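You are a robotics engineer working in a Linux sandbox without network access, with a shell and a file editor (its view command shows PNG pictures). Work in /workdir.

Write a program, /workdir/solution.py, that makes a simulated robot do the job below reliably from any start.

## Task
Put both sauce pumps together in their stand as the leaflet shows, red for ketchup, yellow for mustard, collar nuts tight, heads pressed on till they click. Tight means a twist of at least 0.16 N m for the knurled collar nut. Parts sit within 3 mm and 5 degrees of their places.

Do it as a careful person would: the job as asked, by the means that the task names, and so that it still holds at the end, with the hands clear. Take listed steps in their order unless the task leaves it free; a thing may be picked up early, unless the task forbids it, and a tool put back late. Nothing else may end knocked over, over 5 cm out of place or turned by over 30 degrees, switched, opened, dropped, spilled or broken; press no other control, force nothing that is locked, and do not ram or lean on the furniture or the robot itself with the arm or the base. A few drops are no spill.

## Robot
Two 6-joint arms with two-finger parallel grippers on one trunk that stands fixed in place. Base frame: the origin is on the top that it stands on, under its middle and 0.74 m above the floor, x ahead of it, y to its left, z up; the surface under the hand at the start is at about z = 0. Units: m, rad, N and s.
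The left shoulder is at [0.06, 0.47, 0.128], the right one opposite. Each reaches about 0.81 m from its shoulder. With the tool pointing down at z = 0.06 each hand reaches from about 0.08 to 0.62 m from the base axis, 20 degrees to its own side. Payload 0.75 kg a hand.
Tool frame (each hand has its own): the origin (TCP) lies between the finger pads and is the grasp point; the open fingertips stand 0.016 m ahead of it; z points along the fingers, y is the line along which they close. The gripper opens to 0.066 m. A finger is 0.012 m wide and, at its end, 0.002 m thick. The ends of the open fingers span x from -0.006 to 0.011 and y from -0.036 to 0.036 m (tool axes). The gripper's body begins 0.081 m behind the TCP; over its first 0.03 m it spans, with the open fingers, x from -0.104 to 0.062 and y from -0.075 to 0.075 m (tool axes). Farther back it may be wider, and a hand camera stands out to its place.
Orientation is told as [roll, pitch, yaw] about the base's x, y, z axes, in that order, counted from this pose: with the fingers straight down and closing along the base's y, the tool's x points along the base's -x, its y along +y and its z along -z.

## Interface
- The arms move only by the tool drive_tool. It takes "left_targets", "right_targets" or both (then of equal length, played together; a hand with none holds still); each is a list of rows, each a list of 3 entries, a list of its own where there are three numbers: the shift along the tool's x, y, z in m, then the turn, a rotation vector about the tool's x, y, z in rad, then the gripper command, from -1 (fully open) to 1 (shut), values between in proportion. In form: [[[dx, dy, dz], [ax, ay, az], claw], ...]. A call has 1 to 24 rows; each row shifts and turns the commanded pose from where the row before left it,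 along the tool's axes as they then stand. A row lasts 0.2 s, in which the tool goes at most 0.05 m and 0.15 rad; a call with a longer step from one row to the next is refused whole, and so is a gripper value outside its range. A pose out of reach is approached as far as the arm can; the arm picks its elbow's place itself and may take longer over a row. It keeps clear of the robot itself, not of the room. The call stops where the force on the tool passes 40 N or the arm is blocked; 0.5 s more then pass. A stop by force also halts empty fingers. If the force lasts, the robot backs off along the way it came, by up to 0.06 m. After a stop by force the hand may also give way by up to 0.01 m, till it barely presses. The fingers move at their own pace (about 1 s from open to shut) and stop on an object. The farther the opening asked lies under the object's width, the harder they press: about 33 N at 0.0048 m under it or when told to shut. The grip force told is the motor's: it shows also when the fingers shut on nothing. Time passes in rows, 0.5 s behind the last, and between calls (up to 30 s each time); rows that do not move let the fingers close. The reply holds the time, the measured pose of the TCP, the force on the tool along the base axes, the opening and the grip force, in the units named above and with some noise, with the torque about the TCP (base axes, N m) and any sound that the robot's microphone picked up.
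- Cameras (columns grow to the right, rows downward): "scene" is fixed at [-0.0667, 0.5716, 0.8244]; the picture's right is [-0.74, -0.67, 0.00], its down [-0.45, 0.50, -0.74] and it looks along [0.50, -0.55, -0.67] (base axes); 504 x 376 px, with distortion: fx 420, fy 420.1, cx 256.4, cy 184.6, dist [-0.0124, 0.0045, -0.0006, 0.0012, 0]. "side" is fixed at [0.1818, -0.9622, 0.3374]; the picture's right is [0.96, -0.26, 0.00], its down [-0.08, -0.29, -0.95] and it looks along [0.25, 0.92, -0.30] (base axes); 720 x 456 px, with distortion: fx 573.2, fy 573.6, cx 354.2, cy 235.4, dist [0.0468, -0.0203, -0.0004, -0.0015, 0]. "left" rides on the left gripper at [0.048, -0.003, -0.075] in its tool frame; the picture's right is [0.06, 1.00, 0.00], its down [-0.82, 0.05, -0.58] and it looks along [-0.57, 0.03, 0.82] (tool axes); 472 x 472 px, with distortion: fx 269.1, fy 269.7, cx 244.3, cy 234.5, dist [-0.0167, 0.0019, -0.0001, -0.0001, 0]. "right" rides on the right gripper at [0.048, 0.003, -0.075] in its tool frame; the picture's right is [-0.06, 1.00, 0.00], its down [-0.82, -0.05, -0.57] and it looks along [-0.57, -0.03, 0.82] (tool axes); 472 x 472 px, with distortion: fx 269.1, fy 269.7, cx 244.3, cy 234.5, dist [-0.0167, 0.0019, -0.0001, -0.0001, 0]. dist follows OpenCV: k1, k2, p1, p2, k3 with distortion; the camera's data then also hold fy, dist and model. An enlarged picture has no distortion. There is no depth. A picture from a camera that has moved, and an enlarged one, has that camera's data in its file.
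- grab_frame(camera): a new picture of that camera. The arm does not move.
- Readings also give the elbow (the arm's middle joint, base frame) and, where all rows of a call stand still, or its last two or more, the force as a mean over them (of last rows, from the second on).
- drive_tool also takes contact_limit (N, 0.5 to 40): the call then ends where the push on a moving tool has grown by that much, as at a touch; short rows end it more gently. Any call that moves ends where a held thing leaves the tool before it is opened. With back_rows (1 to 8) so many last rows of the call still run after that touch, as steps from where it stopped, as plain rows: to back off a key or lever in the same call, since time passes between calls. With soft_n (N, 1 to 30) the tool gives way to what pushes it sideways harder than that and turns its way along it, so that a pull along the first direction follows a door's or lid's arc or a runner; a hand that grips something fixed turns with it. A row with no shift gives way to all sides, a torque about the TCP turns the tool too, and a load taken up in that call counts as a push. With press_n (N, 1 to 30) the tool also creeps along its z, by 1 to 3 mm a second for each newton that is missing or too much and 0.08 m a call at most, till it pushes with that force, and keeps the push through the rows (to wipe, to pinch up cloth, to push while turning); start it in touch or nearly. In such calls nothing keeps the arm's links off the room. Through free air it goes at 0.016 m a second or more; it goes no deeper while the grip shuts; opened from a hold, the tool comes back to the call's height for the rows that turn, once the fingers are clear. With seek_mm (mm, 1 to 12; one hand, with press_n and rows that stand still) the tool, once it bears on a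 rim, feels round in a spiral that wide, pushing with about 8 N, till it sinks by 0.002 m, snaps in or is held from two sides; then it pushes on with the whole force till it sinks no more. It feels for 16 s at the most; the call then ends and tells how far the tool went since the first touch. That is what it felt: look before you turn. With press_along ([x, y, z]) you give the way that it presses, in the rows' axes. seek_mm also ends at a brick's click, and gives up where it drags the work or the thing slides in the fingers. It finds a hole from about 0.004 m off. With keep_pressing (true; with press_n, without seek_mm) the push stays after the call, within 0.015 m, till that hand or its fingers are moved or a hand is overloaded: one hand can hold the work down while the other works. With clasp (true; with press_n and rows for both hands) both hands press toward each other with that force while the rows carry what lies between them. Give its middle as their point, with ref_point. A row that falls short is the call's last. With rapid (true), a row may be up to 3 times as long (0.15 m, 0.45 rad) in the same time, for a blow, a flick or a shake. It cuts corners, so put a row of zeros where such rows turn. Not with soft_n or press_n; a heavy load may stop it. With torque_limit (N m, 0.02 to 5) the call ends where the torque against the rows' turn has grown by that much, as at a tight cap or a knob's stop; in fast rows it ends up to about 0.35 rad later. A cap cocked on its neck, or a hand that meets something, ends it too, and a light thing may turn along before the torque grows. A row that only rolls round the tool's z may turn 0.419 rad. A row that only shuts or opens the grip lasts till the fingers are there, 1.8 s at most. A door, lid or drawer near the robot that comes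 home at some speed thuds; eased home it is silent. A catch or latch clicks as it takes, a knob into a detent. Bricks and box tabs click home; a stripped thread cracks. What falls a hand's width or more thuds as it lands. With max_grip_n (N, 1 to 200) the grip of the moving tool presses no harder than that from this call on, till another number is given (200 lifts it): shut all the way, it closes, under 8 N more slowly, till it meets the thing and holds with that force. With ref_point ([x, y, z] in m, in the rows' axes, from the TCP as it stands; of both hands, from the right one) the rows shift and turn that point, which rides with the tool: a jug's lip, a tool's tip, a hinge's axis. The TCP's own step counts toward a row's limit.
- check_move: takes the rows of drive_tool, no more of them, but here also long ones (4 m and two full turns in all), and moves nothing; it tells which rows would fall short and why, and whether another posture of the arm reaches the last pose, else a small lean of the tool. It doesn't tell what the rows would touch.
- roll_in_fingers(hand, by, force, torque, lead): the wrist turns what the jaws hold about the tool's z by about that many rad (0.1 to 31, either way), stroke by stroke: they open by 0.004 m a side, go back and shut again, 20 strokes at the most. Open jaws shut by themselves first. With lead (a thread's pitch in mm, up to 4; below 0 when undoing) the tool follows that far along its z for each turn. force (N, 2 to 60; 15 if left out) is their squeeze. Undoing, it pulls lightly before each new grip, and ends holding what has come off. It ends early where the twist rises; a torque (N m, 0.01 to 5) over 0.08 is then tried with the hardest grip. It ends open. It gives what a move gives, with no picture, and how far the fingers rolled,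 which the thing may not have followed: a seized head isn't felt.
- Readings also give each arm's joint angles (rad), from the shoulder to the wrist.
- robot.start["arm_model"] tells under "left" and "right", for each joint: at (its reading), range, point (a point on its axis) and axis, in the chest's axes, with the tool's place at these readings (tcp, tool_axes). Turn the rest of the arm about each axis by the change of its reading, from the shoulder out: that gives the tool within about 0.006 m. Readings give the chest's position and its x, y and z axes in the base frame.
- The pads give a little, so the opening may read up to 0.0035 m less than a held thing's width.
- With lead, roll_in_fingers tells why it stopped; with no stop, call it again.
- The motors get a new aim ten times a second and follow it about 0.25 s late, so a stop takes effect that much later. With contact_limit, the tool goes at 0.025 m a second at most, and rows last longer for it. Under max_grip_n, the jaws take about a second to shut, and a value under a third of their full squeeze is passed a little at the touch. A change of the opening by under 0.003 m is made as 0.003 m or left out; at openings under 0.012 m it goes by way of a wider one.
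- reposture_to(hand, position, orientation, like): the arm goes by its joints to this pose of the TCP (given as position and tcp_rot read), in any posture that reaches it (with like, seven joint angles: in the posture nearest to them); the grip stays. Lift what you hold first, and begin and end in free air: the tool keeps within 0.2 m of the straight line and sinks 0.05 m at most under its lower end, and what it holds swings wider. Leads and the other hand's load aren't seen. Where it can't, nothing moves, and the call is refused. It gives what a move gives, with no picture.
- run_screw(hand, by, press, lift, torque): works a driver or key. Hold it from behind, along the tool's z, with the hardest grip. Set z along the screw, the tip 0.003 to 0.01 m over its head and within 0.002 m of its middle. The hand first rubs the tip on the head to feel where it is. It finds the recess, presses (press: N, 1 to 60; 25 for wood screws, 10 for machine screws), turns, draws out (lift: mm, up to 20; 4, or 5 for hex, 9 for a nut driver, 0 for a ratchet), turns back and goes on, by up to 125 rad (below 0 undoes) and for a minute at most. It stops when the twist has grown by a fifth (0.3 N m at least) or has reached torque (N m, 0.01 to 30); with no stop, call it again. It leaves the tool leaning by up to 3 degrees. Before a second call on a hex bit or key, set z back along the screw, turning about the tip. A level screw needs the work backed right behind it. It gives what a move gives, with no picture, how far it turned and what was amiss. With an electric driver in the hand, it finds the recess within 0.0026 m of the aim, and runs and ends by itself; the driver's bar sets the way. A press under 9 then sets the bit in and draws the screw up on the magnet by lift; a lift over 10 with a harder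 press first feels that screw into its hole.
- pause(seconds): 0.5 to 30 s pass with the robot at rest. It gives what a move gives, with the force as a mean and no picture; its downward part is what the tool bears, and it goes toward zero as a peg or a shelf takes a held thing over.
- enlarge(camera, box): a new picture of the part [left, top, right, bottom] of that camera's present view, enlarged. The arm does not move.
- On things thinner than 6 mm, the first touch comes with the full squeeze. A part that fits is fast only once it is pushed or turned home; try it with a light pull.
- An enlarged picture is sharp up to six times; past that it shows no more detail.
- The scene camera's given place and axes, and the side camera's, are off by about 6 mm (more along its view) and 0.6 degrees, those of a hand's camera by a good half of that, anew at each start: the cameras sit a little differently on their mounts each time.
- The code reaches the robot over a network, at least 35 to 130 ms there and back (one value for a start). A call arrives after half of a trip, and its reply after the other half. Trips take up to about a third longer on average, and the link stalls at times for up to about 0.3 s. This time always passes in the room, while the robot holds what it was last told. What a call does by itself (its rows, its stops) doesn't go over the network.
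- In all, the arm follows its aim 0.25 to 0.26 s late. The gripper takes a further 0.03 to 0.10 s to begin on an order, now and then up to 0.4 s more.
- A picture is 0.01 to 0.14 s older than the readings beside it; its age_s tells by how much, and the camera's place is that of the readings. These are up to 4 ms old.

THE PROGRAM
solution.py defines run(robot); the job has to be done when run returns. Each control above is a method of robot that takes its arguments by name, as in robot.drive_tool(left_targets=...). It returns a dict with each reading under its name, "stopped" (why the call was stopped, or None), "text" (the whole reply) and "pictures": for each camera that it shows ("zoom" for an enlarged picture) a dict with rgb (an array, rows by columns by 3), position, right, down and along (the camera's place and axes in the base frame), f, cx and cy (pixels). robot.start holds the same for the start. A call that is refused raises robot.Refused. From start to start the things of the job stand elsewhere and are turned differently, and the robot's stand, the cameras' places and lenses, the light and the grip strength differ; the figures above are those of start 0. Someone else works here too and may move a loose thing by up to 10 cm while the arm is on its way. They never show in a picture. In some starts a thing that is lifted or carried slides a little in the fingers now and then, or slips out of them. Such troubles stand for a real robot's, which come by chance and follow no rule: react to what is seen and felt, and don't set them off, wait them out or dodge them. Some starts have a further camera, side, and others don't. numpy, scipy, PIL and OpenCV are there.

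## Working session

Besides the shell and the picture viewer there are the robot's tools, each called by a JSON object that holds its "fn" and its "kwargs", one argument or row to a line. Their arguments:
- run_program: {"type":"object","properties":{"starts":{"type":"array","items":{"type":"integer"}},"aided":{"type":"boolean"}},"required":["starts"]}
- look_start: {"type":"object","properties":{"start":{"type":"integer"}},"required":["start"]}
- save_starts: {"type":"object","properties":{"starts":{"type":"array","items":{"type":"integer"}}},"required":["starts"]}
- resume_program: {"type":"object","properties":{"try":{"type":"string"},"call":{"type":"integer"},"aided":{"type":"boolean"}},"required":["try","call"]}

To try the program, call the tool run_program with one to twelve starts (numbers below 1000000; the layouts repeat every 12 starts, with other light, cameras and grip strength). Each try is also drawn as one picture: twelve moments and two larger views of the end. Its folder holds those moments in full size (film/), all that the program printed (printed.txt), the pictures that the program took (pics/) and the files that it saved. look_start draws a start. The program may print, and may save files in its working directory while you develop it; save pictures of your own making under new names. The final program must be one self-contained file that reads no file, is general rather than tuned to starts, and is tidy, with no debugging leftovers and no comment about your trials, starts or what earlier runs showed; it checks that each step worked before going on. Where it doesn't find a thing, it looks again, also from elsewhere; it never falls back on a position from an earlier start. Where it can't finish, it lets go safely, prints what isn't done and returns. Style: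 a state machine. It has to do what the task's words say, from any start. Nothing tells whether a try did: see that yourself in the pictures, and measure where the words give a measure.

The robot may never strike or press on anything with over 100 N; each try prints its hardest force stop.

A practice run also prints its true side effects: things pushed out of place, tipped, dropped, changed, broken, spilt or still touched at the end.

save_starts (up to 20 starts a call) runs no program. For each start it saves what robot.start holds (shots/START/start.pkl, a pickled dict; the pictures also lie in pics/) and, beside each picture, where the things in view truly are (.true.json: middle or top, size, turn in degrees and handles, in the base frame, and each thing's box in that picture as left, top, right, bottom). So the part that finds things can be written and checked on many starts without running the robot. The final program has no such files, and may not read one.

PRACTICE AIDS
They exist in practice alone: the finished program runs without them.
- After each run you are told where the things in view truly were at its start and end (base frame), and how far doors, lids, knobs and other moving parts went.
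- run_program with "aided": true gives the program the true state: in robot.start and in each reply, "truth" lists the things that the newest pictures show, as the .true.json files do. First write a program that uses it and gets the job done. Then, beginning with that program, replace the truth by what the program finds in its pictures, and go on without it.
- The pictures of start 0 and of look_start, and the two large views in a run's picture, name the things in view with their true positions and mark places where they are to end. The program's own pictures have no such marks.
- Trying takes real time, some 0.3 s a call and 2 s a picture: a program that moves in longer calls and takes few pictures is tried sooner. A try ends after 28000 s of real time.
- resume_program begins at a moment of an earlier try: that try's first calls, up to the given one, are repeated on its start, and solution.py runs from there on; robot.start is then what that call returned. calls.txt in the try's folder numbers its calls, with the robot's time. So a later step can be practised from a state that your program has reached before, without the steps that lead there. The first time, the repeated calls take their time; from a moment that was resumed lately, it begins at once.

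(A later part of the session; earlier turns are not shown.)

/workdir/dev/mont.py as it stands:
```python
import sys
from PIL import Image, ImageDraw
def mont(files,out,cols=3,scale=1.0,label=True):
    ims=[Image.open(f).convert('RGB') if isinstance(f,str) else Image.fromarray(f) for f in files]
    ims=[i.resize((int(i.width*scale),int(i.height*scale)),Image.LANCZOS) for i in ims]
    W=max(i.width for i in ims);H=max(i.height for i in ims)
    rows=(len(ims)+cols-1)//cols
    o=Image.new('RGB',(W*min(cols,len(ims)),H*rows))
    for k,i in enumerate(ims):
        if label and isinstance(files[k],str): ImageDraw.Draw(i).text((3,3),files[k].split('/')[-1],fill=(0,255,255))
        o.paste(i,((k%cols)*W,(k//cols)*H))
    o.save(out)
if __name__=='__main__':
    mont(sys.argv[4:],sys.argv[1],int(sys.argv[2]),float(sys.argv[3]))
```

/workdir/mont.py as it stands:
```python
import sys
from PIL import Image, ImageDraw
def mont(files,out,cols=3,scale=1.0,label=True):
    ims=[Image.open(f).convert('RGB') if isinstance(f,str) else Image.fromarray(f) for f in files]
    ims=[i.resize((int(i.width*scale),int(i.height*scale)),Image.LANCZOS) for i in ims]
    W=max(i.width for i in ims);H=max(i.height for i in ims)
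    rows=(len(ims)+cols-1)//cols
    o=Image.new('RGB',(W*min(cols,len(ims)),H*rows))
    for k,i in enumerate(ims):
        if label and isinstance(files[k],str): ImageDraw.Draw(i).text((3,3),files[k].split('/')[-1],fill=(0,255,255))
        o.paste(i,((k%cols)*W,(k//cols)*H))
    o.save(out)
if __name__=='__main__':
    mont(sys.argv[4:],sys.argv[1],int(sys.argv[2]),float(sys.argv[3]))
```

```bash
cd /workdir; for s in 41 42 43 44; do echo "=== $s"; grep -E "STATE (choose|search|reach|carry|verify|give)|DROP|LANDED|PRINT|find|recheck|turn_right|RESULT|TRUTH" runs/037_start$s/log.txt | awk '/STATE choose/{f=1} f' | cut -c1-170 | uniq | head -60; done
```

```text
=== 41
STATE choose c36 cpu55 the red pump's barrel lean 0
STATE reach c36 t92 real211 cpu55 the red pump's barrel left tilt 30 az -51 -> (array([ 175., -175.]), 0)
STATE carry c47 t107 real228 cpu56 the red pump's barrel h10 inhand [-1.3 -0.3  0.6  0.2 -0.5 -0.1] lean 0.3 miss [255.4 327.6  31. ] tilt 30
DROP the red pump's barrel [287.2 -62.3 109.6]
  LANDED pump barrel [0.193, -0.032, 0.016] 88 -150.0
  LANDED pump barrel [0.459, -0.518, 0.057] 0 -95.0
PRINT trouble: dropped on purpose
STATE search c57 t125 real244 cpu57 the red pump's barrel 
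   recheck the red pump's barrel 2 False [289.3 -66.4   0. ] yaw -60 lean 0 cpu 0.1
   find the red pump's barrel 2 False [289.3 -66.4   0. ] yaw -60 lean 0 cpu 0.2
   find_fallen the red pump's barrel 2 False [289.3 -66.4   0. ] yaw -60 lean 0 cpu 1.1
   recheck the red pump's barrel 10 False [289.3 -66.4   0. ] yaw -60 lean 0 cpu 0.5
   find the red pump's barrel 10 False [289.3 -66.4   0. ] yaw -60 lean 0 cpu 1.1
   find_fallen the red pump's barrel 10 True [210.7  96.9 103.5] yaw 119 lean 173 cpu 4.4
   turn_right the red pump's barrel 4 False [210.7  96.9 103.5] yaw 119 lean 173 cpu 0.2
   find_fallen the red pump's barrel 10 False [210.7  96.9 103.5] yaw 119 lean 173 cpu 7.6
   recheck the red pump's barrel 22 False [210.7  96.9 103.5] yaw 119 lean 173 cpu 0.9
   find the red pump's barrel 22 False [210.7  96.9 103.5] yaw 119 lean 173 cpu 4.9
   find_fallen the red pump's barrel 22 True [471.   86.1  13.7] yaw 8 lean 91 cpu 17.2
   turn_right the red pump's barrel 4 False [471.   86.1  13.7] yaw 8 lean 91 cpu 0.2
   find_fallen the red pump's barrel 22 False [471.   86.1  13.7] yaw 8 lean 91 cpu 8.6
PRINT trouble: the red pump's barrel is not where it was
STATE search c126 t307 real446 cpu117 the red pump's barrel 
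   recheck the red pump's barrel 2 True [463.2  94.3  14.2] yaw -14 lean 95 cpu 0.1
   turn_right the red pump's barrel 4 False [463.2  94.3  14.2] yaw -14 lean 95 cpu 0.2
   find the red pump's barrel 2 False [463.2  94.3  14.2] yaw -14 lean 95 cpu 0.2
   find_fallen the red pump's barrel 2 False [463.2  94.3  14.2] yaw -14 lean 95 cpu 1.1
   recheck the red pump's barrel 10 True [464.1  98.2  16.6] yaw -63 lean 103 cpu 0.3
   turn_right the red pump's barrel 4 False [464.1  98.2  16.6] yaw -63 lean 103 cpu 0.2
   find the red pump's barrel 10 False [464.1  98.2  16.6] yaw -63 lean 103 cpu 1.2
   find_fallen the red pump's barrel 10 True [470.8  84.7  16.8] yaw -77 lean 101 cpu 4.8
   turn_right the red pump's barrel 4 False [470.8  84.7  16.8] yaw -77 lean 101 cpu 0.2
   find_fallen the red pump's barrel 10 True [450.8  75.3   9.1] yaw -67 lean 94 cpu 7.3
   turn_right the red pump's barrel 4 False [450.8  75.3   9.1] yaw -67 lean 94 cpu 0.3
   recheck the red pump's barrel 22 True [466.1  40.7   8.4] yaw -50 lean 96 cpu 0.5
   turn_right the red pump's barrel 4 False [466.1  40.7   8.4] yaw -50 lean 96 cpu 0.2
   find the red pump's barrel 22 False [466.1  40.7   8.4] yaw -50 lean 96 cpu 4.6
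   find_fallen the red pump's barrel 22 True [221.2 -78.9  13.7] yaw -155 lean 90 cpu 17.3
   turn_right the red pump's barrel 4 True [219.3 -77.   14.3] yaw -158 lean 88 cpu 0.2
STATE choose c216 cpu170 the red pump's barrel lean 88
STATE reach c216 t505 real653 cpu172 the red pump's barrel right tilt 30 az 122 -> (array([ 475., -225.]), 0)
STATE carry c230 t522 real671 cpu173 the red pump's barrel h10 inhand [ 0.9 -0.1 -0.3  0.  -0.5 -0. ] lean 87.4 miss [-257.2  148.6   41.3] tilt 30
STATE verify c245 t547 real700 cpu176 the red pump's barrel 
  RESULT the red pump's barrel [ 474.3 -224.4    0. ] lean 0.1
  TRUTH pump barrel [ 467. -228.   52.] yaw 93.0 tilt 0 | mine [ 474.3 -224.4    0. ] yaw -70.8 lean 0.1 stand [-72.0]
STATE choose c248 cpu177 the red pump's barrel lean 0
STATE reach c248 t547 real703 cpu177 the red pump's barrel right tilt 0 az 34 -> (array([225., -25.]), 0)
STATE carry c260 t566 real720 cpu179 the red pump's barrel h0 inhand [-0.7 -0.2 -2.4  0.2 -0.4 -0. ] lean 0.2 miss [ 249.6 -198.5   36.2] tilt 0
STATE verify c279 t587 real749 cpu180 the red pump's barrel 
  RESULT the red pump's barrel [225.5 -26.6  -0. ] lean 0.0
  TRUTH pump barrel [221. -28.  52.] yaw 123.0 tilt 0 | mine [225.5 -26.6  -0. ] yaw -71.3 lean 0.0 stand [-72.0]
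PRINT RECOVERED the red pump's barrel
STATE choose c282 cpu181 the yellow pump's nut lean 0
STATE reach c282 t587 real751 cpu181 the yellow pump's nut right tilt 0 az -38 -> (array([ 450., -125.]), 0)
STATE carry c296 t607 real770 cpu183 the yellow pump's nut h0 inhand [-0.2  0.1 -1.8 -0.2  0.2  0. ] lean 0.7 miss [ -76.9 -396.2   38.8] tilt 1
DROP the yellow pump's nut [ 373.2 -483.8  160.2]
  LANDED knurled collar nut [0.339, 0.104, 0.013] 0 -96.0
  LANDED knurled collar nut [0.304, -0.433, 0.023] 90 -98.0
PRINT trouble: dropped on purpose
STATE search c306 t626 real789 cpu185 the yellow pump's nut 
=== 42
STATE choose c36 cpu54 the yellow pump's spring lean 0
STATE reach c36 t93 real203 cpu55 the yellow pump's spring right tilt 0 az 78 -> (array([225.,   0.]), 0)
STATE carry c50 t110 real220 cpu56 the yellow pump's spring h10 inhand [ 1.7  0.1 -0.9  0.3 -0.3  0.2] lean 0.6 miss [ 204.  -349.3   34.7] tilt 1
DROP the yellow pump's spring [ 372.9 -182.4  196.6]
  LANDED pump spring [0.447, 0.035, 0.033] 0 -101.0
  LANDED pump spring [0.369, -0.183, 0.028] 0 -93.0
PRINT trouble: dropped on purpose
STATE search c60 t131 real241 cpu59 the yellow pump's spring 
   recheck the yellow pump's spring 2 True [ 374. -182.    0.] yaw -91 lean 0 cpu 0.0
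   turn_right the yellow pump's spring 4 True [ 374.4 -182.3   -2.1] yaw -93 lean 1 cpu 0.2
STATE choose c70 cpu61 the yellow pump's spring lean 1
STATE reach c70 t144 real255 cpu62 the yellow pump's spring right tilt 1 az 27 -> (array([225.,   0.]), 0)
STATE carry c85 t161 real271 cpu63 the yellow pump's spring h10 inhand [ 1.7  0.6 -1.3 -0.7  0.8  0.1] lean 0.5 miss [ 147.5 -184.    27.9] tilt 1
STATE verify c97 t178 real291 cpu67 the yellow pump's spring 
  RESULT the yellow pump's spring [225.9   1.2   0. ] lean 0.0
  TRUTH pump spring [222.   2.  28.] yaw -49.0 tilt 0 | mine [225.9   1.2   0. ] yaw -92.4 lean 0.0 stand [-93.0]
PRINT RECOVERED the yellow pump's spring
STATE choose c100 cpu67 the red pump's piston lean 0
STATE reach c100 t178 real294 cpu68 the red pump's piston right tilt 20 az 49 -> (array([225., -50.]), 0)
STATE carry c115 t196 real312 cpu69 the red pump's piston h0 inhand [ 1.1 -0.5  0.1  0.6  0.2 -0.2] lean 0.5 miss [217.7  39.8  44.1] tilt 20
DROP the red pump's piston [422.7 -20.8  97. ]
  LANDED red piston [0.329, -0.025, 0.008] 94 -92.0
  LANDED yellow piston [0.421, -0.304, 0.049] 0 -87.0
PRINT trouble: dropped on purpose
STATE search c125 t212 real326 cpu70 the red pump's piston 
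   recheck the red pump's piston 2 False [423.2 -21.3   0. ] yaw -100 lean 0 cpu 0.1
   find the red pump's piston 2 False [423.2 -21.3   0. ] yaw -100 lean 0 cpu 0.2
   find_fallen the red pump's piston 2 True [289.1 -24.    8.9] yaw -47 lean 82 cpu 0.4
   turn_right the red pump's piston 4 True [376.9 -27.7  10.5] yaw 111 lean 93 cpu 0.3
STATE choose c135 cpu72 the red pump's piston lean 93
PRINT trouble: no arm can move the red pump's piston
STATE choose c138 cpu74 the red pump's piston lean 93
PRINT trouble: no arm can move the red pump's piston
STATE choose c141 cpu76 the red pump's piston lean 93
PRINT trouble: no arm can move the red pump's piston
STATE choose c143 cpu78 the red pump's piston lean 93
PRINT trouble: no arm can move the red pump's piston
STATE choose c145 cpu79 the red pump's piston lean 93
PRINT trouble: no arm can move the red pump's piston
STATE choose c147 cpu81 the red pump's piston lean 93
PRINT trouble: no arm can move the red pump's piston
STATE choose c149 cpu83 the red pump's piston lean 93
PRINT trouble: no arm can move the red pump's piston
STATE choose c151 cpu84 the red pump's piston lean 93
PRINT trouble: no arm can move the red pump's piston
STATE choose c153 cpu86 the red pump's piston lean 93
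PRINT trouble: no arm can move the red pump's piston
STATE give_up c153 t261 real386 cpu88 the red pump's piston 
PRINT GAVE UP the red pump's piston
PRINT not done: set in red jar, set in yellow jar, set in red lid, set in yellow lid, set in red barrel, set in yellow barrel, set in red ball, set in yellow ball, set in
=== 43
STATE choose c59 cpu64 the yellow pump's piston lean 0
STATE reach c59 t136 real251 cpu65 the yellow pump's piston right tilt 0 az 43 -> (array([200.,  50.]), 0)
STATE carry c73 t153 real268 cpu66 the yellow pump's piston h10 inhand [ 1.7  1.   0.4 -0.9 -0.   0.3] lean 1.2 miss [ 259.8 -372.5   36.4] tilt 0
DROP the yellow pump's piston [ 441.5 -241.8   90.7]
  LANDED red piston [0.437, -0.022, 0.049] 0 -97.0
  LANDED yellow piston [0.489, -0.29, 0.011] 98 168.0
PRINT trouble: dropped on purpose
STATE search c83 t168 real281 cpu67 the yellow pump's piston 
   recheck the yellow pump's piston 2 False [ 441.6 -241.9    0. ] yaw -143 lean 0 cpu 0.1
   find the yellow pump's piston 2 False [ 441.6 -241.9    0. ] yaw -143 lean 0 cpu 0.2
   find_fallen the yellow pump's piston 2 True [ 469.5 -252.1   11.8] yaw 110 lean 101 cpu 0.4
   turn_right the yellow pump's piston 4 True [ 468.2 -252.4   17.6] yaw 114 lean 99 cpu 0.3
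STATE choose c93 cpu69 the yellow pump's piston lean 99
PRINT trouble: no arm can move the yellow pump's piston
STATE choose c96 cpu71 the yellow pump's piston lean 99
PRINT trouble: no arm can move the yellow pump's piston
STATE choose c99 cpu72 the yellow pump's piston lean 99
PRINT trouble: no arm can move the yellow pump's piston
STATE choose c102 cpu74 the yellow pump's piston lean 99
PRINT trouble: no arm can move the yellow pump's piston
STATE choose c105 cpu76 the yellow pump's piston lean 99
PRINT trouble: no arm can move the yellow pump's piston
STATE choose c108 cpu77 the yellow pump's piston lean 99
PRINT trouble: no arm can move the yellow pump's piston
STATE choose c110 cpu79 the yellow pump's piston lean 99
PRINT trouble: no arm can move the yellow pump's piston
STATE choose c112 cpu80 the yellow pump's piston lean 99
PRINT trouble: no arm can move the yellow pump's piston
STATE choose c114 cpu82 the yellow pump's piston lean 99
PRINT trouble: no arm can move the yellow pump's piston
STATE give_up c114 t222 real341 cpu84 the yellow pump's piston 
PRINT GAVE UP the yellow pump's piston
STATE choose c115 cpu84 the red pump's nut lean 0
STATE reach c115 t225 real345 cpu85 the red pump's nut left tilt 0 az -60 -> (array([200.,  50.]), 0)
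STATE carry c129 t247 real368 cpu87 the red pump's nut h10 inhand [-2.   0.  -2.3 -0.1 -0.5  0. ] lean 0.1 miss [127.   71.1  28.4] tilt 0
DROP the red pump's nut [264.1  75.4  88.3]
  LANDED knurled collar nut [0.185, -0.021, 0.02] 20 -97.0
  LANDED knurled collar nut [0.459, -0.518, 0.013] 0 -74.0
PRINT trouble: dropped on purpose
STATE search c139 t263 real382 cpu87 the red pump's nut 
   recheck the red pump's nut 2 False [263.9  74.4   0. ] yaw -81 lean 0 cpu 0.1
   find the red pump's nut 2 False [263.9  74.4   0. ] yaw -81 lean 0 cpu 0.2
   find_fallen the red pump's nut 2 True [181.3 -23.5   0.3] yaw -1 lean 18 cpu 0.4
   turn_right the red pump's nut 4 True [180.7 -21.1   7.1] yaw -0 lean 20 cpu 0.2
STATE choose c152 cpu90 the red pump's nut lean 20
STATE reach c152 t286 real406 cpu92 the red pump's nut left tilt 4 az -2 -> (array([250., 100.]), 0)
STATE carry c167 t318 real437 cpu97 the red pump's nut h10 inhand [-0.7  0.1 -1.9  0.1 -0.1 -0. ] lean 20.1 miss [ -69.6 -119.4   35.3] tilt 5
STATE verify c182 t335 real457 cpu98 the red pump's nut 
  RESULT the red pump's nut [250.9  99.7   0. ] lean 0.0
  TRUTH knurled collar nut [251. 100.  13.] yaw -152.0 tilt 0 | mine [250.9  99.7   0. ] yaw -85.2 lean 0.0 stand [-85.0]
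PRINT RECOVERED the red pump's nut
PRINT not done: set in red jar, set in yellow jar, set in red lid, set in yellow lid, set in red barrel, set in yellow barrel, set in red ball, set in yellow ball, set in
=== 44
STATE choose c61 cpu62 the yellow pump's barrel lean 0
STATE reach c61 t136 real253 cpu63 the yellow pump's barrel right tilt 0 az 10 -> (array([250., -50.]), 0)
STATE carry c73 t151 real268 cpu64 the yellow pump's barrel h10 inhand [-1.5 -0.8 -0.4  0.6 -0.1  0.1] lean 0.6 miss [ 247.2 -393.9   34.8] tilt 0
DROP the yellow pump's barrel [ 467.7 -327.5  147.4]
  LANDED pump barrel [0.464, 0.16, 0.057] 0 -84.0
  LANDED pump barrel [0.43, -0.282, 0.037] 61 -173.0
PRINT trouble: dropped on purpose
STATE search c83 t169 real287 cpu66 the yellow pump's barrel 
   recheck the yellow pump's barrel 2 False [ 467.9 -327.1    0. ] yaw -119 lean 0 cpu 0.1
   find the yellow pump's barrel 2 False [ 467.9 -327.1    0. ] yaw -119 lean 0 cpu 0.2
   find_fallen the yellow pump's barrel 2 False [ 467.9 -327.1    0. ] yaw -119 lean 0 cpu 1.0
   recheck the yellow pump's barrel 10 False [ 467.9 -327.1    0. ] yaw -119 lean 0 cpu 0.5
   find the yellow pump's barrel 10 False [ 467.9 -327.1    0. ] yaw -119 lean 0 cpu 1.1
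   find_fallen the yellow pump's barrel 10 False [ 467.9 -327.1    0. ] yaw -119 lean 0 cpu 5.9
   find_fallen the yellow pump's barrel 10 True [ 426.7 -328.6   11.1] yaw 46 lean 61 cpu 6.7
   turn_right the yellow pump's barrel 4 True [ 426.8 -328.5   10.2] yaw 50 lean 61 cpu 0.3
STATE choose c109 cpu86 the yellow pump's barrel lean 61
STATE reach c109 t220 real360 cpu92 the yellow pump's barrel right tilt 26 az -84 -> (array([ 300., -475.]), 0)
STATE carry c123 t245 real383 cpu93 the yellow pump's barrel h10 inhand [ 0.2  0.   0.6  0.4  0.2 -0.4] lean 61.1 miss [126.2 145.1  37. ] tilt 27
PRINT trouble: no clear way for the right arm
STATE carry c125 t252 real396 cpu97 the yellow pump's barrel h10 inhand [ 0.2  0.   0.6  0.4  0.2 -0.4] lean 61.1 miss [125.4 144.7  65.5] tilt 27
STATE verify c139 t276 real431 cpu104 the yellow pump's barrel 
  RESULT the yellow pump's barrel [ 300.8 -475.4   -0. ] lean 0.1
  TRUTH pump barrel [ 304. -474.   52.] yaw -166.0 tilt 0 | mine [ 300.8 -475.4   -0. ] yaw -87.3 lean 0.1 stand [-87.0]
STATE choose c142 cpu104 the yellow pump's barrel lean 0
STATE reach c142 t276 real434 cpu105 the yellow pump's barrel right tilt 0 az -12 -> (array([250., -50.]), 0)
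STATE carry c153 t291 real448 cpu106 the yellow pump's barrel h0 inhand [-0.8 -0.6 -0.8  0.5 -0.5  0.1] lean 0.6 miss [  50.2 -424.4   38.3] tilt 0
STATE verify c170 t311 real471 cpu107 the yellow pump's barrel 
  RESULT the yellow pump's barrel [250.4 -51.   -0.1] lean 0.0
  TRUTH pump barrel [253. -50.  52.] yaw -76.0 tilt 0 | mine [250.4 -51.   -0.1] yaw -87.3 lean 0.0 stand [-87.0]
PRINT RECOVERED the yellow pump's barrel
STATE choose c173 cpu108 the red pump's spring lean 0
STATE reach c173 t311 real475 cpu109 the red pump's spring left tilt 30 az -85 -> (array([ 250., -125.]), 0)
STATE carry c201 t342 real511 cpu115 the red pump's spring h0 inhand [ 3.7  0.7  2.2  0.4  0.2 -0.3] lean 1.1 miss [216.3 236.2  34.9] tilt 30
DROP the red pump's spring [359.8  16.6 130.5]
  LANDED pump spring [0.354, 0.023, 0.014] 90 165.0
  LANDED pump spring [0.49, -0.393, 0.033] 0 -81.0
PRINT trouble: dropped on purpose
STATE search c211 t361 real530 cpu118 the red pump's spring 
   recheck the red pump's spring 2 False [360.8  15.9   0. ] yaw -121 lean 0 cpu 0.0
   find the red pump's spring 2 False [360.8  15.9   0. ] yaw -121 lean 0 cpu 0.2
    finder.find_fallen(thing, shots, near, latest) and borne_out() or
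  File "solution.py", line 1372, in find_fallen
```

```bash
cd /workdir && cat dev/lg.sh; dev/lg.sh 037_start44 173 211 | cut -c1-170 | head -70
```

```text
#!/bin/bash
# lg.sh run from to [pattern-to-drop]: log lines between calls
python3 - "$@" <<'PY'
import sys,re
run,a,b=sys.argv[1],int(sys.argv[2]),int(sys.argv[3]); drop=sys.argv[4] if len(sys.argv)>4 else None
c=0
for l in open(f'/workdir/runs/{run}/log.txt'):
    m=re.search(r'\bc(\d+)\b',l)
    if m: c=int(m.group(1))
    if a<=c<=b and not (drop and re.search(drop,l)):
        l=re.sub(r' +',' ',l.rstrip()).replace('[ ','[').replace(' ]',']').replace('. ',' ').replace('.]',']').replace("the ","").replace(" pump's","")
        print(re.sub(r' t\d+ real\d+ cpu\d+','',l)[:200])
PY
 fit c173 sc x6.0 ybarrel n157 q0.84 b1 s1.5 [-0.2 0.6 2.6 0.3 0.1 -0]
 LOOK c173 ri+si+sc barrel:0.84
 RESULT yellow barrel [250.4 -51 -0.1] lean 0.0
 TRUTH pump barrel [253 -50 52] yaw -76.0 tilt 0 | mine [250.4 -51 -0.1] yaw -87.3 lean 0.0 stand [-87.0]
PRINT RECOVERED yellow barrel
STATE choose c173 cpu108 red spring lean 0
STATE reach c173 red spring left tilt 30 az -85 -> (array([250., -125]), 0)
 c176 r drive1 [50.3 -487.1 168.3] miss [0.3 1.8 -1.4] F [4.7 -2.2 2.9] w 39.1
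 c178 l drive2 [165.7 -421.3 -175.2] miss [-0.8 -1.3 -0.3] F [-3.2 1.2 1.6] w 39.0
 fit c179 le x1.0 -stand n114 q0.90 b1 s1.4 [-0.1 -1.9 0.9 0.3 -0.1 0]
 fit c179 le x1.0 rrack n64 q0.90 b1 s1.6 [-0.5 1.2 -0.5 0.1 0.2 0]
 fit c179 le x1.0 rjar n118 q0.84 b1 s2.1 [-0.5 0.6 0.2 0.4 0.1 0]
 LOOK c179 le stand:0.90 rack:0.90 nut:- jar:0.84
 fit c180 le x5.9 rrack n16 q0.98 b3 s1.4 [0.3 0.4 -0.7 0 0.1 -0]
 fit c180 le x5.9 rspring n29 q0.76 b13 s1.0 [0 -1.2 1.5 0.2 0.2 0.4]
 LOOK c180 le rack:0.98 spring:0.76
 c181 l drive1 [-0.2 -0.1 -48.5] miss [0.8 0.3 2.5] F [1.1 -0.3 2.3] w 39.0
 LOOK c182 le rack:- spring:-
 fit c184 si x6.0 rrack n68 q0.81 b1 s2.7 [-0.1 0.9 0.5 -0.1 0.1 0.1]
 fit c185 ri x6.0 rrack n93 q0.87 b6 s1.4 [1.9 -1.3 -0.2 0.1 0.1 0.3]
 fit c184 si x6.0 rspring n45 q0.68 b1 s0.4 [0.3 0.5 -2.5 -0 0.1 -0.1]
 fit c185 ri x6.0 rspring n48 q0.71 b1 s1.9 [-0.8 -0.7 -5.3 -0.1 -0 0.1]
 fit c184 si x6.0 rspring n45 q0.71 b18 s1.3 [1.4 1.5 -2.9 7 0.4 -1]
 fit c185 ri x6.0 rspring n49 q0.69 b1 s2.0 [-1 -1.4 1.3 1.7 -2.3 2.1]
 fit c185 ri x6.0 rspring n48 q0.75 b12 s0.8 [-0.6 -0.4 -5.9 -1.8 -0.3 0.9]
 fit c184 si x6.0 rspring n46 q0.68 b2 s1.0 [-0.4 0.9 0.3 -1.9 -0.4 -1.1]
 LOOK c185 le+si+ri rack:0.84 spring:0.69
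 c186 l drive2 [-1 -0.2 -17.7] miss [0.6 -0.2 1.3] F [0.2 0.5 2.7] w 39.0
 LOOK c187 le rack:- spring:-
 fit c189 si x6.0 rrack n66 q0.82 b1 s1.2 [0 0.3 -0.3 0 0.1 0]
 fit c190 ri x6.0 rrack n92 q0.88 b1 s0.9 [0.2 0.1 -0.2 0 0 0.1]
 fit c189 si x6.0 rspring n45 q0.66 b1 s1.3 [-0.4 -0.6 3.6 0.1 0.1 -0.1]
 fit c190 ri x6.0 rspring n48 q0.71 b1 s1.2 [-0.4 -0.6 -6.1 -0.1 0 0]
 fit c189 si x6.0 rspring n45 q0.74 b18 s0.3 [0.3 -0.2 1.1 0.5 0.9 -0.8]
 fit c190 ri x6.0 rspring n48 q0.76 b1 s1.9 [-0.5 -0.7 7.6 2.1 -4.5 3.1]
 fit c190 ri x6.0 rspring n48 q0.73 b11 s0.7 [-1.3 -1.5 -4.5 -0.7 -0.3 -1.3]
 fit c189 si x6.0 rspring n45 q0.71 b2 s1.0 [-0.6 -0.4 0.3 0.9 0.3 0.5]
 LOOK c190 le+si+ri rack:0.85 spring:0.68
 c191 l drive2 [-0.9 -0.1 -22.5] miss [-0.3 0.3 0.8] F [0.9 -0.2 2.6] w 39.0
 LOOK c192 le rack:- spring:-
 fit c194 si x6.0 rrack n66 q0.83 b1 s0.8 [0.1 0.2 -0.4 0 0 0]
 fit c195 ri x6.0 rrack n92 q0.88 b1 s0.7 [0.1 0 -0.2 0 -0 0.1]
 fit c194 si x6.0 rspring n45 q0.71 b1 s2.2 [1 1.9 -9.4 0 -0.2 0.1]
 fit c195 ri x6.0 rspring n48 q0.70 b1 s0.9 [-0.3 -0.4 -3.7 -0 0 -0]
 fit c194 si x6.0 rspring n45 q0.76 b18 s0.6 [-0.1 0 -1.2 3.3 -0.2 0.2]
 fit c195 ri x6.0 rspring n48 q0.74 b1 s1.4 [-0.8 0.3 -3.8 -1 -0.2 -0.2]
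 fit c195 ri x6.0 rspring n48 q0.73 b11 s0.6 [-1.2 -1.2 -3.4 0.6 -0.6 -1.4]
 fit c194 si x6.0 rspring n45 q0.69 b2 s0.6 [0.3 1.4 -3.3 -1.7 0.2 -0.3]
 LOOK c195 le+si+ri rack:0.85 spring:0.71
STATE grasp c195 red spring
 c197 l drive3 [-0 -0.1 40.1] miss [0.7 -0.8 -4.5] F [1.4 -0.3 -5.5] w 19.1
 LOOK c198 le spring:-
 fit c200 si x6.0 rspring n47 q0.61 b21 s0.8 [-0.3 3.6 3.1 -0.8 -0.3 0.3]
 fit c201 ri x6.0 rspring n47 q0.64 b1 s1.3 [-0.6 0.3 0.1 -0.6 -0 -0.1]
 fit c201 ri x6.0 rspring n47 q0.70 b15 s0.6 [-1.3 -3.2 -2.1 4.5 -1.4 -2.6]
 fit c201 ri x6.0 rspring n47 q0.70 b15 s0.6 [-1.3 -3.2 -2.1 4.5 -1.4 -2.6]
 fit c200 si x6.0 rspring n45 q0.63 b2 s2.1 [-1.3 -2 2.5 2.2 -3.4 -0.5]
 LOOK c201 le+si+ri spring:0.63
STATE carry c201 red spring h0 inhand [3.7 0.7 2.2 0.4 0.2 -0.3] lean 1.1 miss [216.3 236.2 34.9] tilt 30
 c202 l drive2 [-99 -104 95.2] miss [-1.1 -1.8 -0.8] F [-5.6 8.2 -5.6] w 19.1
DROP red spring [359.8 16.6 130.5]
 NOTE c203 ['heard: thud, thud']
 LANDED pump spring [0.354, 0.023, 0.014] 90 165.0
 LANDED pump spring [0.49, -0.393, 0.033] 0 -81.0
PRINT trouble: dropped on purpose
STATE recover c207 red spring
 c210 l drive2 [-0 -0 30] miss [-0.1 0.1 0.8] F [-6.2 9.1 -4.6] w 39.0
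STATE search c211 red spring
```

```bash
cd /workdir && for s in 45 46; do echo "=== $s"; grep -E "STATE (choose|search|reach|carry|verify|give)|DROP|LANDED|PRINT|True|RESULT|TRUTH|turn_right" runs/037_start$s/log.txt | awk '/STATE choose/{f=1} f' | grep -v "no arm can" | cut -c1-150 | uniq | head -64; done; echo; grep -E "STATE (choose|search|reach|carry|verify|give)|DROP|LANDED|PRINT|True|RESULT|TRUTH|turn_right" runs/037_start41/log.txt | awk '/STATE search c306/{f=1} f' | cut -c1-150
```

```text
=== 45
STATE choose c36 cpu55 the red pump's ball lean 0
STATE reach c36 t88 real203 cpu56 the red pump's ball right tilt 30 az 86 -> (array([225., -25.]), 0)
STATE carry c65 t114 real233 cpu59 the red pump's ball h10 inhand [ 0.3 -0.   1.7  0.   0.  -0. ] lean 0.2 miss [229.8  49.1  43.1] tilt 30
DROP the red pump's ball [296.  -19.1 142.5]
  LANDED valve ball [0.297, -0.022, 0.007] 40 -118.0
  LANDED valve ball [0.456, -0.38, 0.022] 0 -86.0
PRINT trouble: dropped on purpose
STATE search c75 t133 real249 cpu61 the red pump's ball 
   recheck the red pump's ball 2 True [294.3 -19.4   0. ] yaw -107 lean 0 cpu 0.0
   turn_right the red pump's ball 4 False [294.3 -19.4   0. ] yaw -107 lean 0 cpu 0.2
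   find the red pump's ball 2 True [293.4 -20.4   7. ] yaw 0 lean 0 cpu 0.1
   turn_right the red pump's ball 4 False [293.4 -20.4   7. ] yaw 0 lean 0 cpu 0.2
   find_fallen the red pump's ball 2 True [293.5 -20.3   6.6] yaw 0 lean 0 cpu 0.1
   turn_right the red pump's ball 4 False [293.5 -20.3   6.6] yaw 0 lean 0 cpu 0.2
   recheck the red pump's ball 10 True [293.5 -19.9   5.5] yaw -0 lean 0 cpu 0.2
   turn_right the red pump's ball 4 False [293.5 -19.9   5.5] yaw -0 lean 0 cpu 0.2
   find the red pump's ball 10 True [293.3 -20.1   7. ] yaw -0 lean 0 cpu 0.5
   turn_right the red pump's ball 4 False [293.3 -20.1   7. ] yaw -0 lean 0 cpu 0.2
   find_fallen the red pump's ball 10 True [293.4 -20.    6.2] yaw 0 lean 0 cpu 0.4
   turn_right the red pump's ball 4 False [293.4 -20.    6.2] yaw 0 lean 0 cpu 0.2
   find_fallen the red pump's ball 10 True [293.4 -20.    6. ] yaw -0 lean 0 cpu 0.2
   turn_right the red pump's ball 4 False [293.4 -20.    6. ] yaw -0 lean 0 cpu 0.2
   recheck the red pump's ball 22 True [293.5 -19.9   5.7] yaw -0 lean 0 cpu 0.3
   turn_right the red pump's ball 4 False [293.5 -19.9   5.7] yaw -0 lean 0 cpu 0.2
   find the red pump's ball 22 True [293.3 -20.    6.9] yaw -0 lean 0 cpu 1.6
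   turn_right the red pump's ball 4 False [293.3 -20.    6.9] yaw -0 lean 0 cpu 0.2
   find_fallen the red pump's ball 22 True [293.4 -19.9   6.1] yaw -0 lean 0 cpu 1.1
   turn_right the red pump's ball 4 False [293.4 -19.9   6.1] yaw -0 lean 0 cpu 0.2
   find_fallen the red pump's ball 22 True [293.5 -19.9   6. ] yaw -0 lean 0 cpu 0.4
   turn_right the red pump's ball 4 False [293.5 -19.9   6. ] yaw -0 lean 0 cpu 0.2
PRINT trouble: the red pump's ball is not where it was
STATE search c196 t329 real450 cpu93 the red pump's ball 
   recheck the red pump's ball 2 True [293.6 -19.7   5.2] yaw -0 lean 0 cpu 0.1
   turn_right the red pump's ball 4 False [293.6 -19.7   5.2] yaw -0 lean 0 cpu 0.2
   find the red pump's ball 2 True [293.4 -20.    7. ] yaw 0 lean 0 cpu 0.1
   turn_right the red pump's ball 4 False [293.4 -20.    7. ] yaw 0 lean 0 cpu 0.2
   find_fallen the red pump's ball 2 True [293.5 -19.9   6.7] yaw 0 lean 0 cpu 0.1
   turn_right the red pump's ball 4 False [293.5 -19.9   6.7] yaw 0 lean 0 cpu 0.1
   recheck the red pump's ball 10 True [293.3 -19.9   6.2] yaw 0 lean 0 cpu 0.2
   turn_right the red pump's ball 4 False [293.3 -19.9   6.2] yaw 0 lean 0 cpu 0.2
   find the red pump's ball 10 True [293.2 -20.    7. ] yaw -0 lean 0 cpu 0.5
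   turn_right the red pump's ball 4 False [293.2 -20.    7. ] yaw -0 lean 0 cpu 0.2
   find_fallen the red pump's ball 10 True [293.3 -19.9   6.5] yaw -0 lean 0 cpu 0.4
   turn_right the red pump's ball 4 False [293.3 -19.9   6.5] yaw -0 lean 0 cpu 0.2
   find_fallen the red pump's ball 10 True [293.3 -19.9   6.2] yaw 0 lean 0 cpu 0.3
   turn_right the red pump's ball 4 False [293.3 -19.9   6.2] yaw 0 lean 0 cpu 0.3
   recheck the red pump's ball 22 True [293.4 -19.8   6. ] yaw 0 lean 0 cpu 0.3
   turn_right the red pump's ball 4 False [293.4 -19.8   6. ] yaw 0 lean 0 cpu 0.2
   find the red pump's ball 22 True [293.3 -20.    7. ] yaw -0 lean 0 cpu 1.7
   turn_right the red pump's ball 4 False [293.3 -20.    7. ] yaw -0 lean 0 cpu 0.2
   find_fallen the red pump's ball 22 True [293.4 -19.9   6.3] yaw -0 lean 0 cpu 1.1
   turn_right the red pump's ball 4 False [293.4 -19.9   6.3] yaw -0 lean 0 cpu 0.2
   find_fallen the red pump's ball 22 True [293.4 -19.9   6.2] yaw 0 lean 0 cpu 0.4
   turn_right the red pump's ball 4 False [293.4 -19.9   6.2] yaw 0 lean 0 cpu 0.2
PRINT trouble: the red pump's ball is not where it was
STATE search c317 t525 real641 cpu124 the red pump's ball 
   recheck the red pump's ball 2 True [293.7 -19.9   5.4] yaw 0 lean 0 cpu 0.0
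   turn_right the red pump's ball 4 False [293.7 -19.9   5.4] yaw 0 lean 0 cpu 0.2
   find the red pump's ball 2 True [293.5 -20.1   7. ] yaw 0 lean 0 cpu 0.1
   turn_right the red pump's ball 4 False [293.5 -20.1   7. ] yaw 0 lean 0 cpu 0.2
   find_fallen the red pump's ball 2 True [293.6 -20.1   6.7] yaw 0 lean 0 cpu 0.1
   turn_right the red pump's ball 4 False [293.6 -20.1   6.7] yaw 0 lean 0 cpu 0.2
   recheck the red pump's ball 10 True [293.3 -20.1   6.5] yaw -0 lean 0 cpu 0.2
   turn_right the red pump's ball 4 False [293.3 -20.1   6.5] yaw -0 lean 0 cpu 0.2
=== 46
STATE choose c36 cpu56 the red pump's nut lean 0
STATE reach c36 t93 real216 cpu59 the red pump's nut left tilt 10 az -45 -> (array([250.,   0.]), 0)
STATE carry c49 t113 real236 cpu60 the red pump's nut h10 inhand [-0.3  0.1 -0.7 -0.  -0.3 -0. ] lean 0.3 miss [ 85.  117.3  27.5] tilt 10
DROP the red pump's nut [275.6  50.8 128.4]
  LANDED knurled collar nut [0.232, -0.05, 0.013] 180 35.0
  LANDED knurled collar nut [0.371, -0.488, 0.013] 0 -108.0
PRINT trouble: dropped on purpose
STATE search c59 t130 real249 cpu61 the red pump's nut 
   find_fallen the red pump's nut 2 True [231.4 -49.7  25.7] yaw -101 lean 172 cpu 0.4
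   turn_right the red pump's nut 4 False [231.4 -49.7  25.7] yaw -101 lean 172 cpu 0.3
   recheck the red pump's nut 10 True [230.7 -49.9  23.5] yaw -102 lean 177 cpu 0.3
   turn_right the red pump's nut 4 False [230.7 -49.9  23.5] yaw -102 lean 177 cpu 0.2
   find the red pump's nut 10 True [229.9 -48.4  -0.1] yaw 7 lean 0 cpu 0.5
   turn_right the red pump's nut 4 False [229.9 -48.4  -0.1] yaw 7 lean 0 cpu 0.2
   find_fallen the red pump's nut 10 True [230.8 -48.9  24.7] yaw 33 lean 175 cpu 3.5
   turn_right the red pump's nut 4 True [229.6 -48.3  -1.1] yaw -150 lean 2 cpu 0.2
STATE choose c111 cpu75 the red pump's nut lean 2
STATE reach c111 t224 real343 cpu76 the red pump's nut right tilt 2 az 120 -> (array([ 450., -250.]), 0)
PRINT trouble: the red pump's nut is not where it was
STATE search c131 t242 real365 cpu79 the red pump's nut 
   recheck the red pump's nut 2 True [229.8 -49.   -1.9] yaw -150 lean 2 cpu 0.2
   turn_right the red pump's nut 4 False [229.8 -49.   -1.9] yaw -150 lean 2 cpu 0.3
   find_fallen the red pump's nut 2 True [230.8 -48.9  26.7] yaw -90 lean 179 cpu 0.4
   turn_right the red pump's nut 4 False [230.8 -48.9  26.7] yaw -90 lean 179 cpu 0.2
   recheck the red pump's nut 10 True [231.1 -49.1  28.2] yaw -89 lean 178 cpu 0.3
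   turn_right the red pump's nut 4 True [230.  -48.8  25.1] yaw -89 lean 180 cpu 0.2
STATE choose c174 cpu90 the red pump's nut lean 180
STATE choose c177 cpu114 the red pump's nut lean 180
STATE choose c180 cpu137 the red pump's nut lean 180
STATE choose c183 cpu162 the red pump's nut lean 180
STATE choose c186 cpu186 the red pump's nut lean 180
STATE reach c186 t432 real635 cpu211 the red pump's nut right tilt 35 az 136 -> (array([ 446.9, -162.4]), 90)
STATE carry c212 t475 real677 cpu215 the red pump's nut h10 inhand [-8.8 -0.5 14.3 -0.7 -3.3 -0.5] lean 176.8 miss [-214.9  111.2   10.3] tilt 35
PRINT trouble: the red pump's nut doesn't show in the fingers
STATE carry c243 t505 real724 cpu219 the red pump's nut h10 inhand [ 2.9  0.7 -1.  -2.7 -1.   4.6] lean 89.9 miss [ 0.3  2.3 16.8] tilt 54
STATE verify c295 t542 real790 cpu227 the red pump's nut 
  RESULT the red pump's nut [247.3  12.7  22.4] lean 91.3
  TRUTH knurled collar nut [262.  19.  23.] yaw -44.0 tilt 90 | mine [247.3  12.7  22.4] yaw -132.8 lean 91.3 stand [-76.0]
STATE choose c298 cpu227 the red pump's nut lean 91
STATE reach c298 t542 real842 cpu271 the red pump's nut left tilt 1 az -135 -> (array([262.5,  21.4]), 90)
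STATE carry c312 t614 real906 cpu285 the red pump's nut h0 inhand [-0.4  0.1 -1.7 -0.   0.1  0.2] lean 89.9 miss [-13.6 -10.2  34.3] tilt 1
STATE verify c328 t634 real930 cpu287 the red pump's nut 
  RESULT the red pump's nut [263.6  25.7  22.7] lean 90.2
  TRUTH knurled collar nut [255.  28.  23.] yaw 74.0 tilt 90 | mine [263.6  25.7  22.7] yaw -78.7 lean 90.2 stand [-76.0]
STATE choose c331 cpu287 the red pump's nut lean 90
STATE reach c331 t634 real938 cpu292 the red pump's nut right tilt 40 az 165 -> (array([ 475., -200.]), 0)
STATE carry c346 t674 real975 cpu300 the red pump's nut h0 inhand [ 1.8  0.2 -2.2 -0.2  1.   0.2] lean 91.3 miss [-211.6  225.5   58.3] tilt 40
STATE verify c363 t699 real1009 cpu301 the red pump's nut 
  RESULT the red pump's nut [ 477.1 -198.9    0. ] lean 0.0
  TRUTH knurled collar nut [ 481. -199.   13.] yaw -63.0 tilt 0 | mine [ 477.1 -198.9    0. ] yaw -75.7 lean 0.0 stand [-76.0]
STATE choose c366 cpu302 the red pump's nut lean 0
STATE reach c366 t699 real1012 cpu302 the red pump's nut right tilt 0 az 59 -> (array([250.,  25.]), 0)
STATE carry c380 t718 real1031 cpu304 the red pump's nut h0 inhand [ 1.   0.1 -0.1  0.1  0.2 -0. ] lean 0.4 miss [ 226.  -223.5   34.1] tilt 0
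STATE verify c399 t745 real1066 cpu310 the red pump's nut 
  RESULT the red pump's nut [251.2  25.3   0. ] lean 0.0
  TRUTH knurled collar nut [255.  24.  13.] yaw -3.0 tilt 0 | mine [251.2  25.3   0. ] yaw -76.2 lean 0.0 stand [-76.0]
PRINT RECOVERED the red pump's nut
STATE choose c402 cpu310 the yellow pump's ball lean 0
STATE reach c402 t745 real1070 cpu312 the yellow pump's ball right tilt 10 az -71 -> (array([225., -25.]), 0)
STATE carry c419 t772 real1093 cpu314 the yellow pump's ball h0 inhand [-0.1 -0.  -1.3 -0.   0.1  0. ] lean 0.1 miss [ 235.6 -319.8   52.5] tilt 10
DROP the yellow pump's ball [307.  -76.8 121.4]
  LANDED valve ball [0.469, -0.086, 0.022] 0 -94.0
  LANDED valve ball [0.224, -0.032, 0.007] 62 -19.0
PRINT trouble: dropped on purpose

STATE search c306 t626 real789 cpu185 the yellow pump's nut 
   find_fallen the yellow pump's nut 2 True [ 324.8 -430.8   25.2] yaw -152 lean 87 cpu 0.4
   turn_right the yellow pump's nut 4 True [ 299.7 -428.8   22.1] yaw 90 lean 90 cpu 0.3
STATE choose c316 cpu188 the yellow pump's nut lean 90
STATE reach c316 t637 real841 cpu224 the yellow pump's nut right tilt 20 az 174 -> (array([ 187.8, -177.5]), 90)
PRINT trouble: no clear way for the right arm
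STATE choose c324 cpu246 the yellow pump's nut lean 90
STATE reach c324 t702 real938 cpu281 the yellow pump's nut right tilt 20 az 173 -> (array([ 187.8, -177.5]), 90)
PRINT trouble: no clear way for the right arm
STATE choose c331 cpu304 the yellow pump's nut lean 90
STATE reach c331 t762 real1031 cpu338 the yellow pump's nut right tilt 20 az 173 -> (array([ 187.8, -177.5]), 90)
PRINT trouble: no clear way for the right arm
STATE choose c338 cpu359 the yellow pump's nut lean 90
STATE reach c338 t819 real1119 cpu393 the yellow pump's nut right tilt 15 az 173 -> (array([ 187.8, -202.5]), 90)
PRINT trouble: no room to take the yellow pump's nut this way
STATE choose c345 cpu394 the yellow pump's nut lean 89
STATE reach c345 t857 real1180 cpu431 the yellow pump's nut right tilt 22 az -174 -> (array([ 187.8, -202.5]), 90)
PRINT trouble: the fingers have not got the yellow pump's nut right
STATE choose c362 cpu439 the yellow pump's nut lean 90
STATE reach c362 t914 real1267 cpu476 the yellow pump's nut right tilt 23 az -173 -> (array([ 187.8, -152.5]), 90)
STATE carry c379 t964 real1306 cpu480 the yellow pump's nut h10 inhand [ 0.7  0.1 -1.4 -0.  -0.4  0. ] lean 90.5 miss [ 108.3 -249.7   27.9] tilt 23
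STATE verify c395 t987 real1334 cpu482 the yellow pump's nut 
  RESULT the yellow pump's nut [ 186.8 -156.9   22.2] lean 90.1
  TRUTH knurled collar nut [ 169. -157.   22.] yaw 78.0 tilt 90 | mine [ 186.8 -156.9   22.2] yaw 69.7 lean 90.1 stand [-72.0]
STATE choose c398 cpu482 the yellow pump's nut lean 90
STATE reach c398 t987 real1341 cpu487 the yellow pump's nut right tilt 55 az -12 -> (array([ 475., -275.]), 0)
STATE carry c415 t1011 real1363 cpu489 the yellow pump's nut h0 inhand [-0.7  0.1 -0.7  0.3 -0.2  0.2] lean 90.4 miss [-289.3  117.3   59.7] tilt 55
STATE verify c431 t1041 real1408 cpu498 the yellow pump's nut 
  RESULT the yellow pump's nut [ 475.8 -275.6   -0.1] lean 0.0
  TRUTH knurled collar nut [ 468. -281.   13.] yaw -101.0 tilt 0 | mine [ 475.8 -275.6   -0.1] yaw -71.1 lean 0.0 stand [-72.0]
STATE choose c434 cpu498 the yellow pump's nut lean 0
STATE reach c434 t1041 real1411 cpu499 the yellow pump's nut right tilt 0 az -26 -> (array([ 175., -150.]), 0)
STATE carry c448 t1062 real1431 cpu501 the yellow pump's nut h0 inhand [-0.1  0.2 -2.  -0.3 -0.   0.1] lean 0.6 miss [ 299.1 -127.1   37.7] tilt 1
STATE verify c463 t1085 real1464 cpu509 the yellow pump's nut 
  RESULT the yellow pump's nut [ 174.9 -150.3   -0. ] lean 0.0
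  TRUTH knurled collar nut [ 170. -153.   13.] yaw -41.0 tilt 0 | mine [ 174.9 -150.3   -0. ] yaw -71.1 lean 0.0 stand [-72.0]
PRINT RECOVERED the yellow pump's nut
PRINT not done: set in red jar, set in yellow jar, set in red lid, set in yellow lid, set in red barrel, set in yellow barrel, set in red ball, set in
```

```bash
cd /workdir && ls runs/037_start44/ov | tail -22 | tr '\n' ' '; cd runs/037_start44/ov && python3 /workdir/mont.py /tmp/m.png 4 0.5 0179.jpg 0180.jpg 0184.jpg 0185.jpg 0194.jpg 0195.jpg 0200.jpg 0201.jpg 2>/dev/null || python3 /workdir/dev/mont.py /tmp/m.png 4 0.5 0179.jpg 0180.jpg 0184.jpg 0185.jpg 0194.jpg 0195.jpg 0200.jpg 0201.jpg
```

```text
0150.jpg 0153.jpg 0156.jpg 0157.jpg 0160.jpg 0162.jpg 0168.jpg 0171.jpg 0172.jpg 0173.jpg 0179.jpg 0180.jpg 0184.jpg 0185.jpg 0189.jpg 0190.jpg 0194.jpg 0195.jpg 0198.jpg 0199.jpg 0200.jpg 0201.jpg 
```

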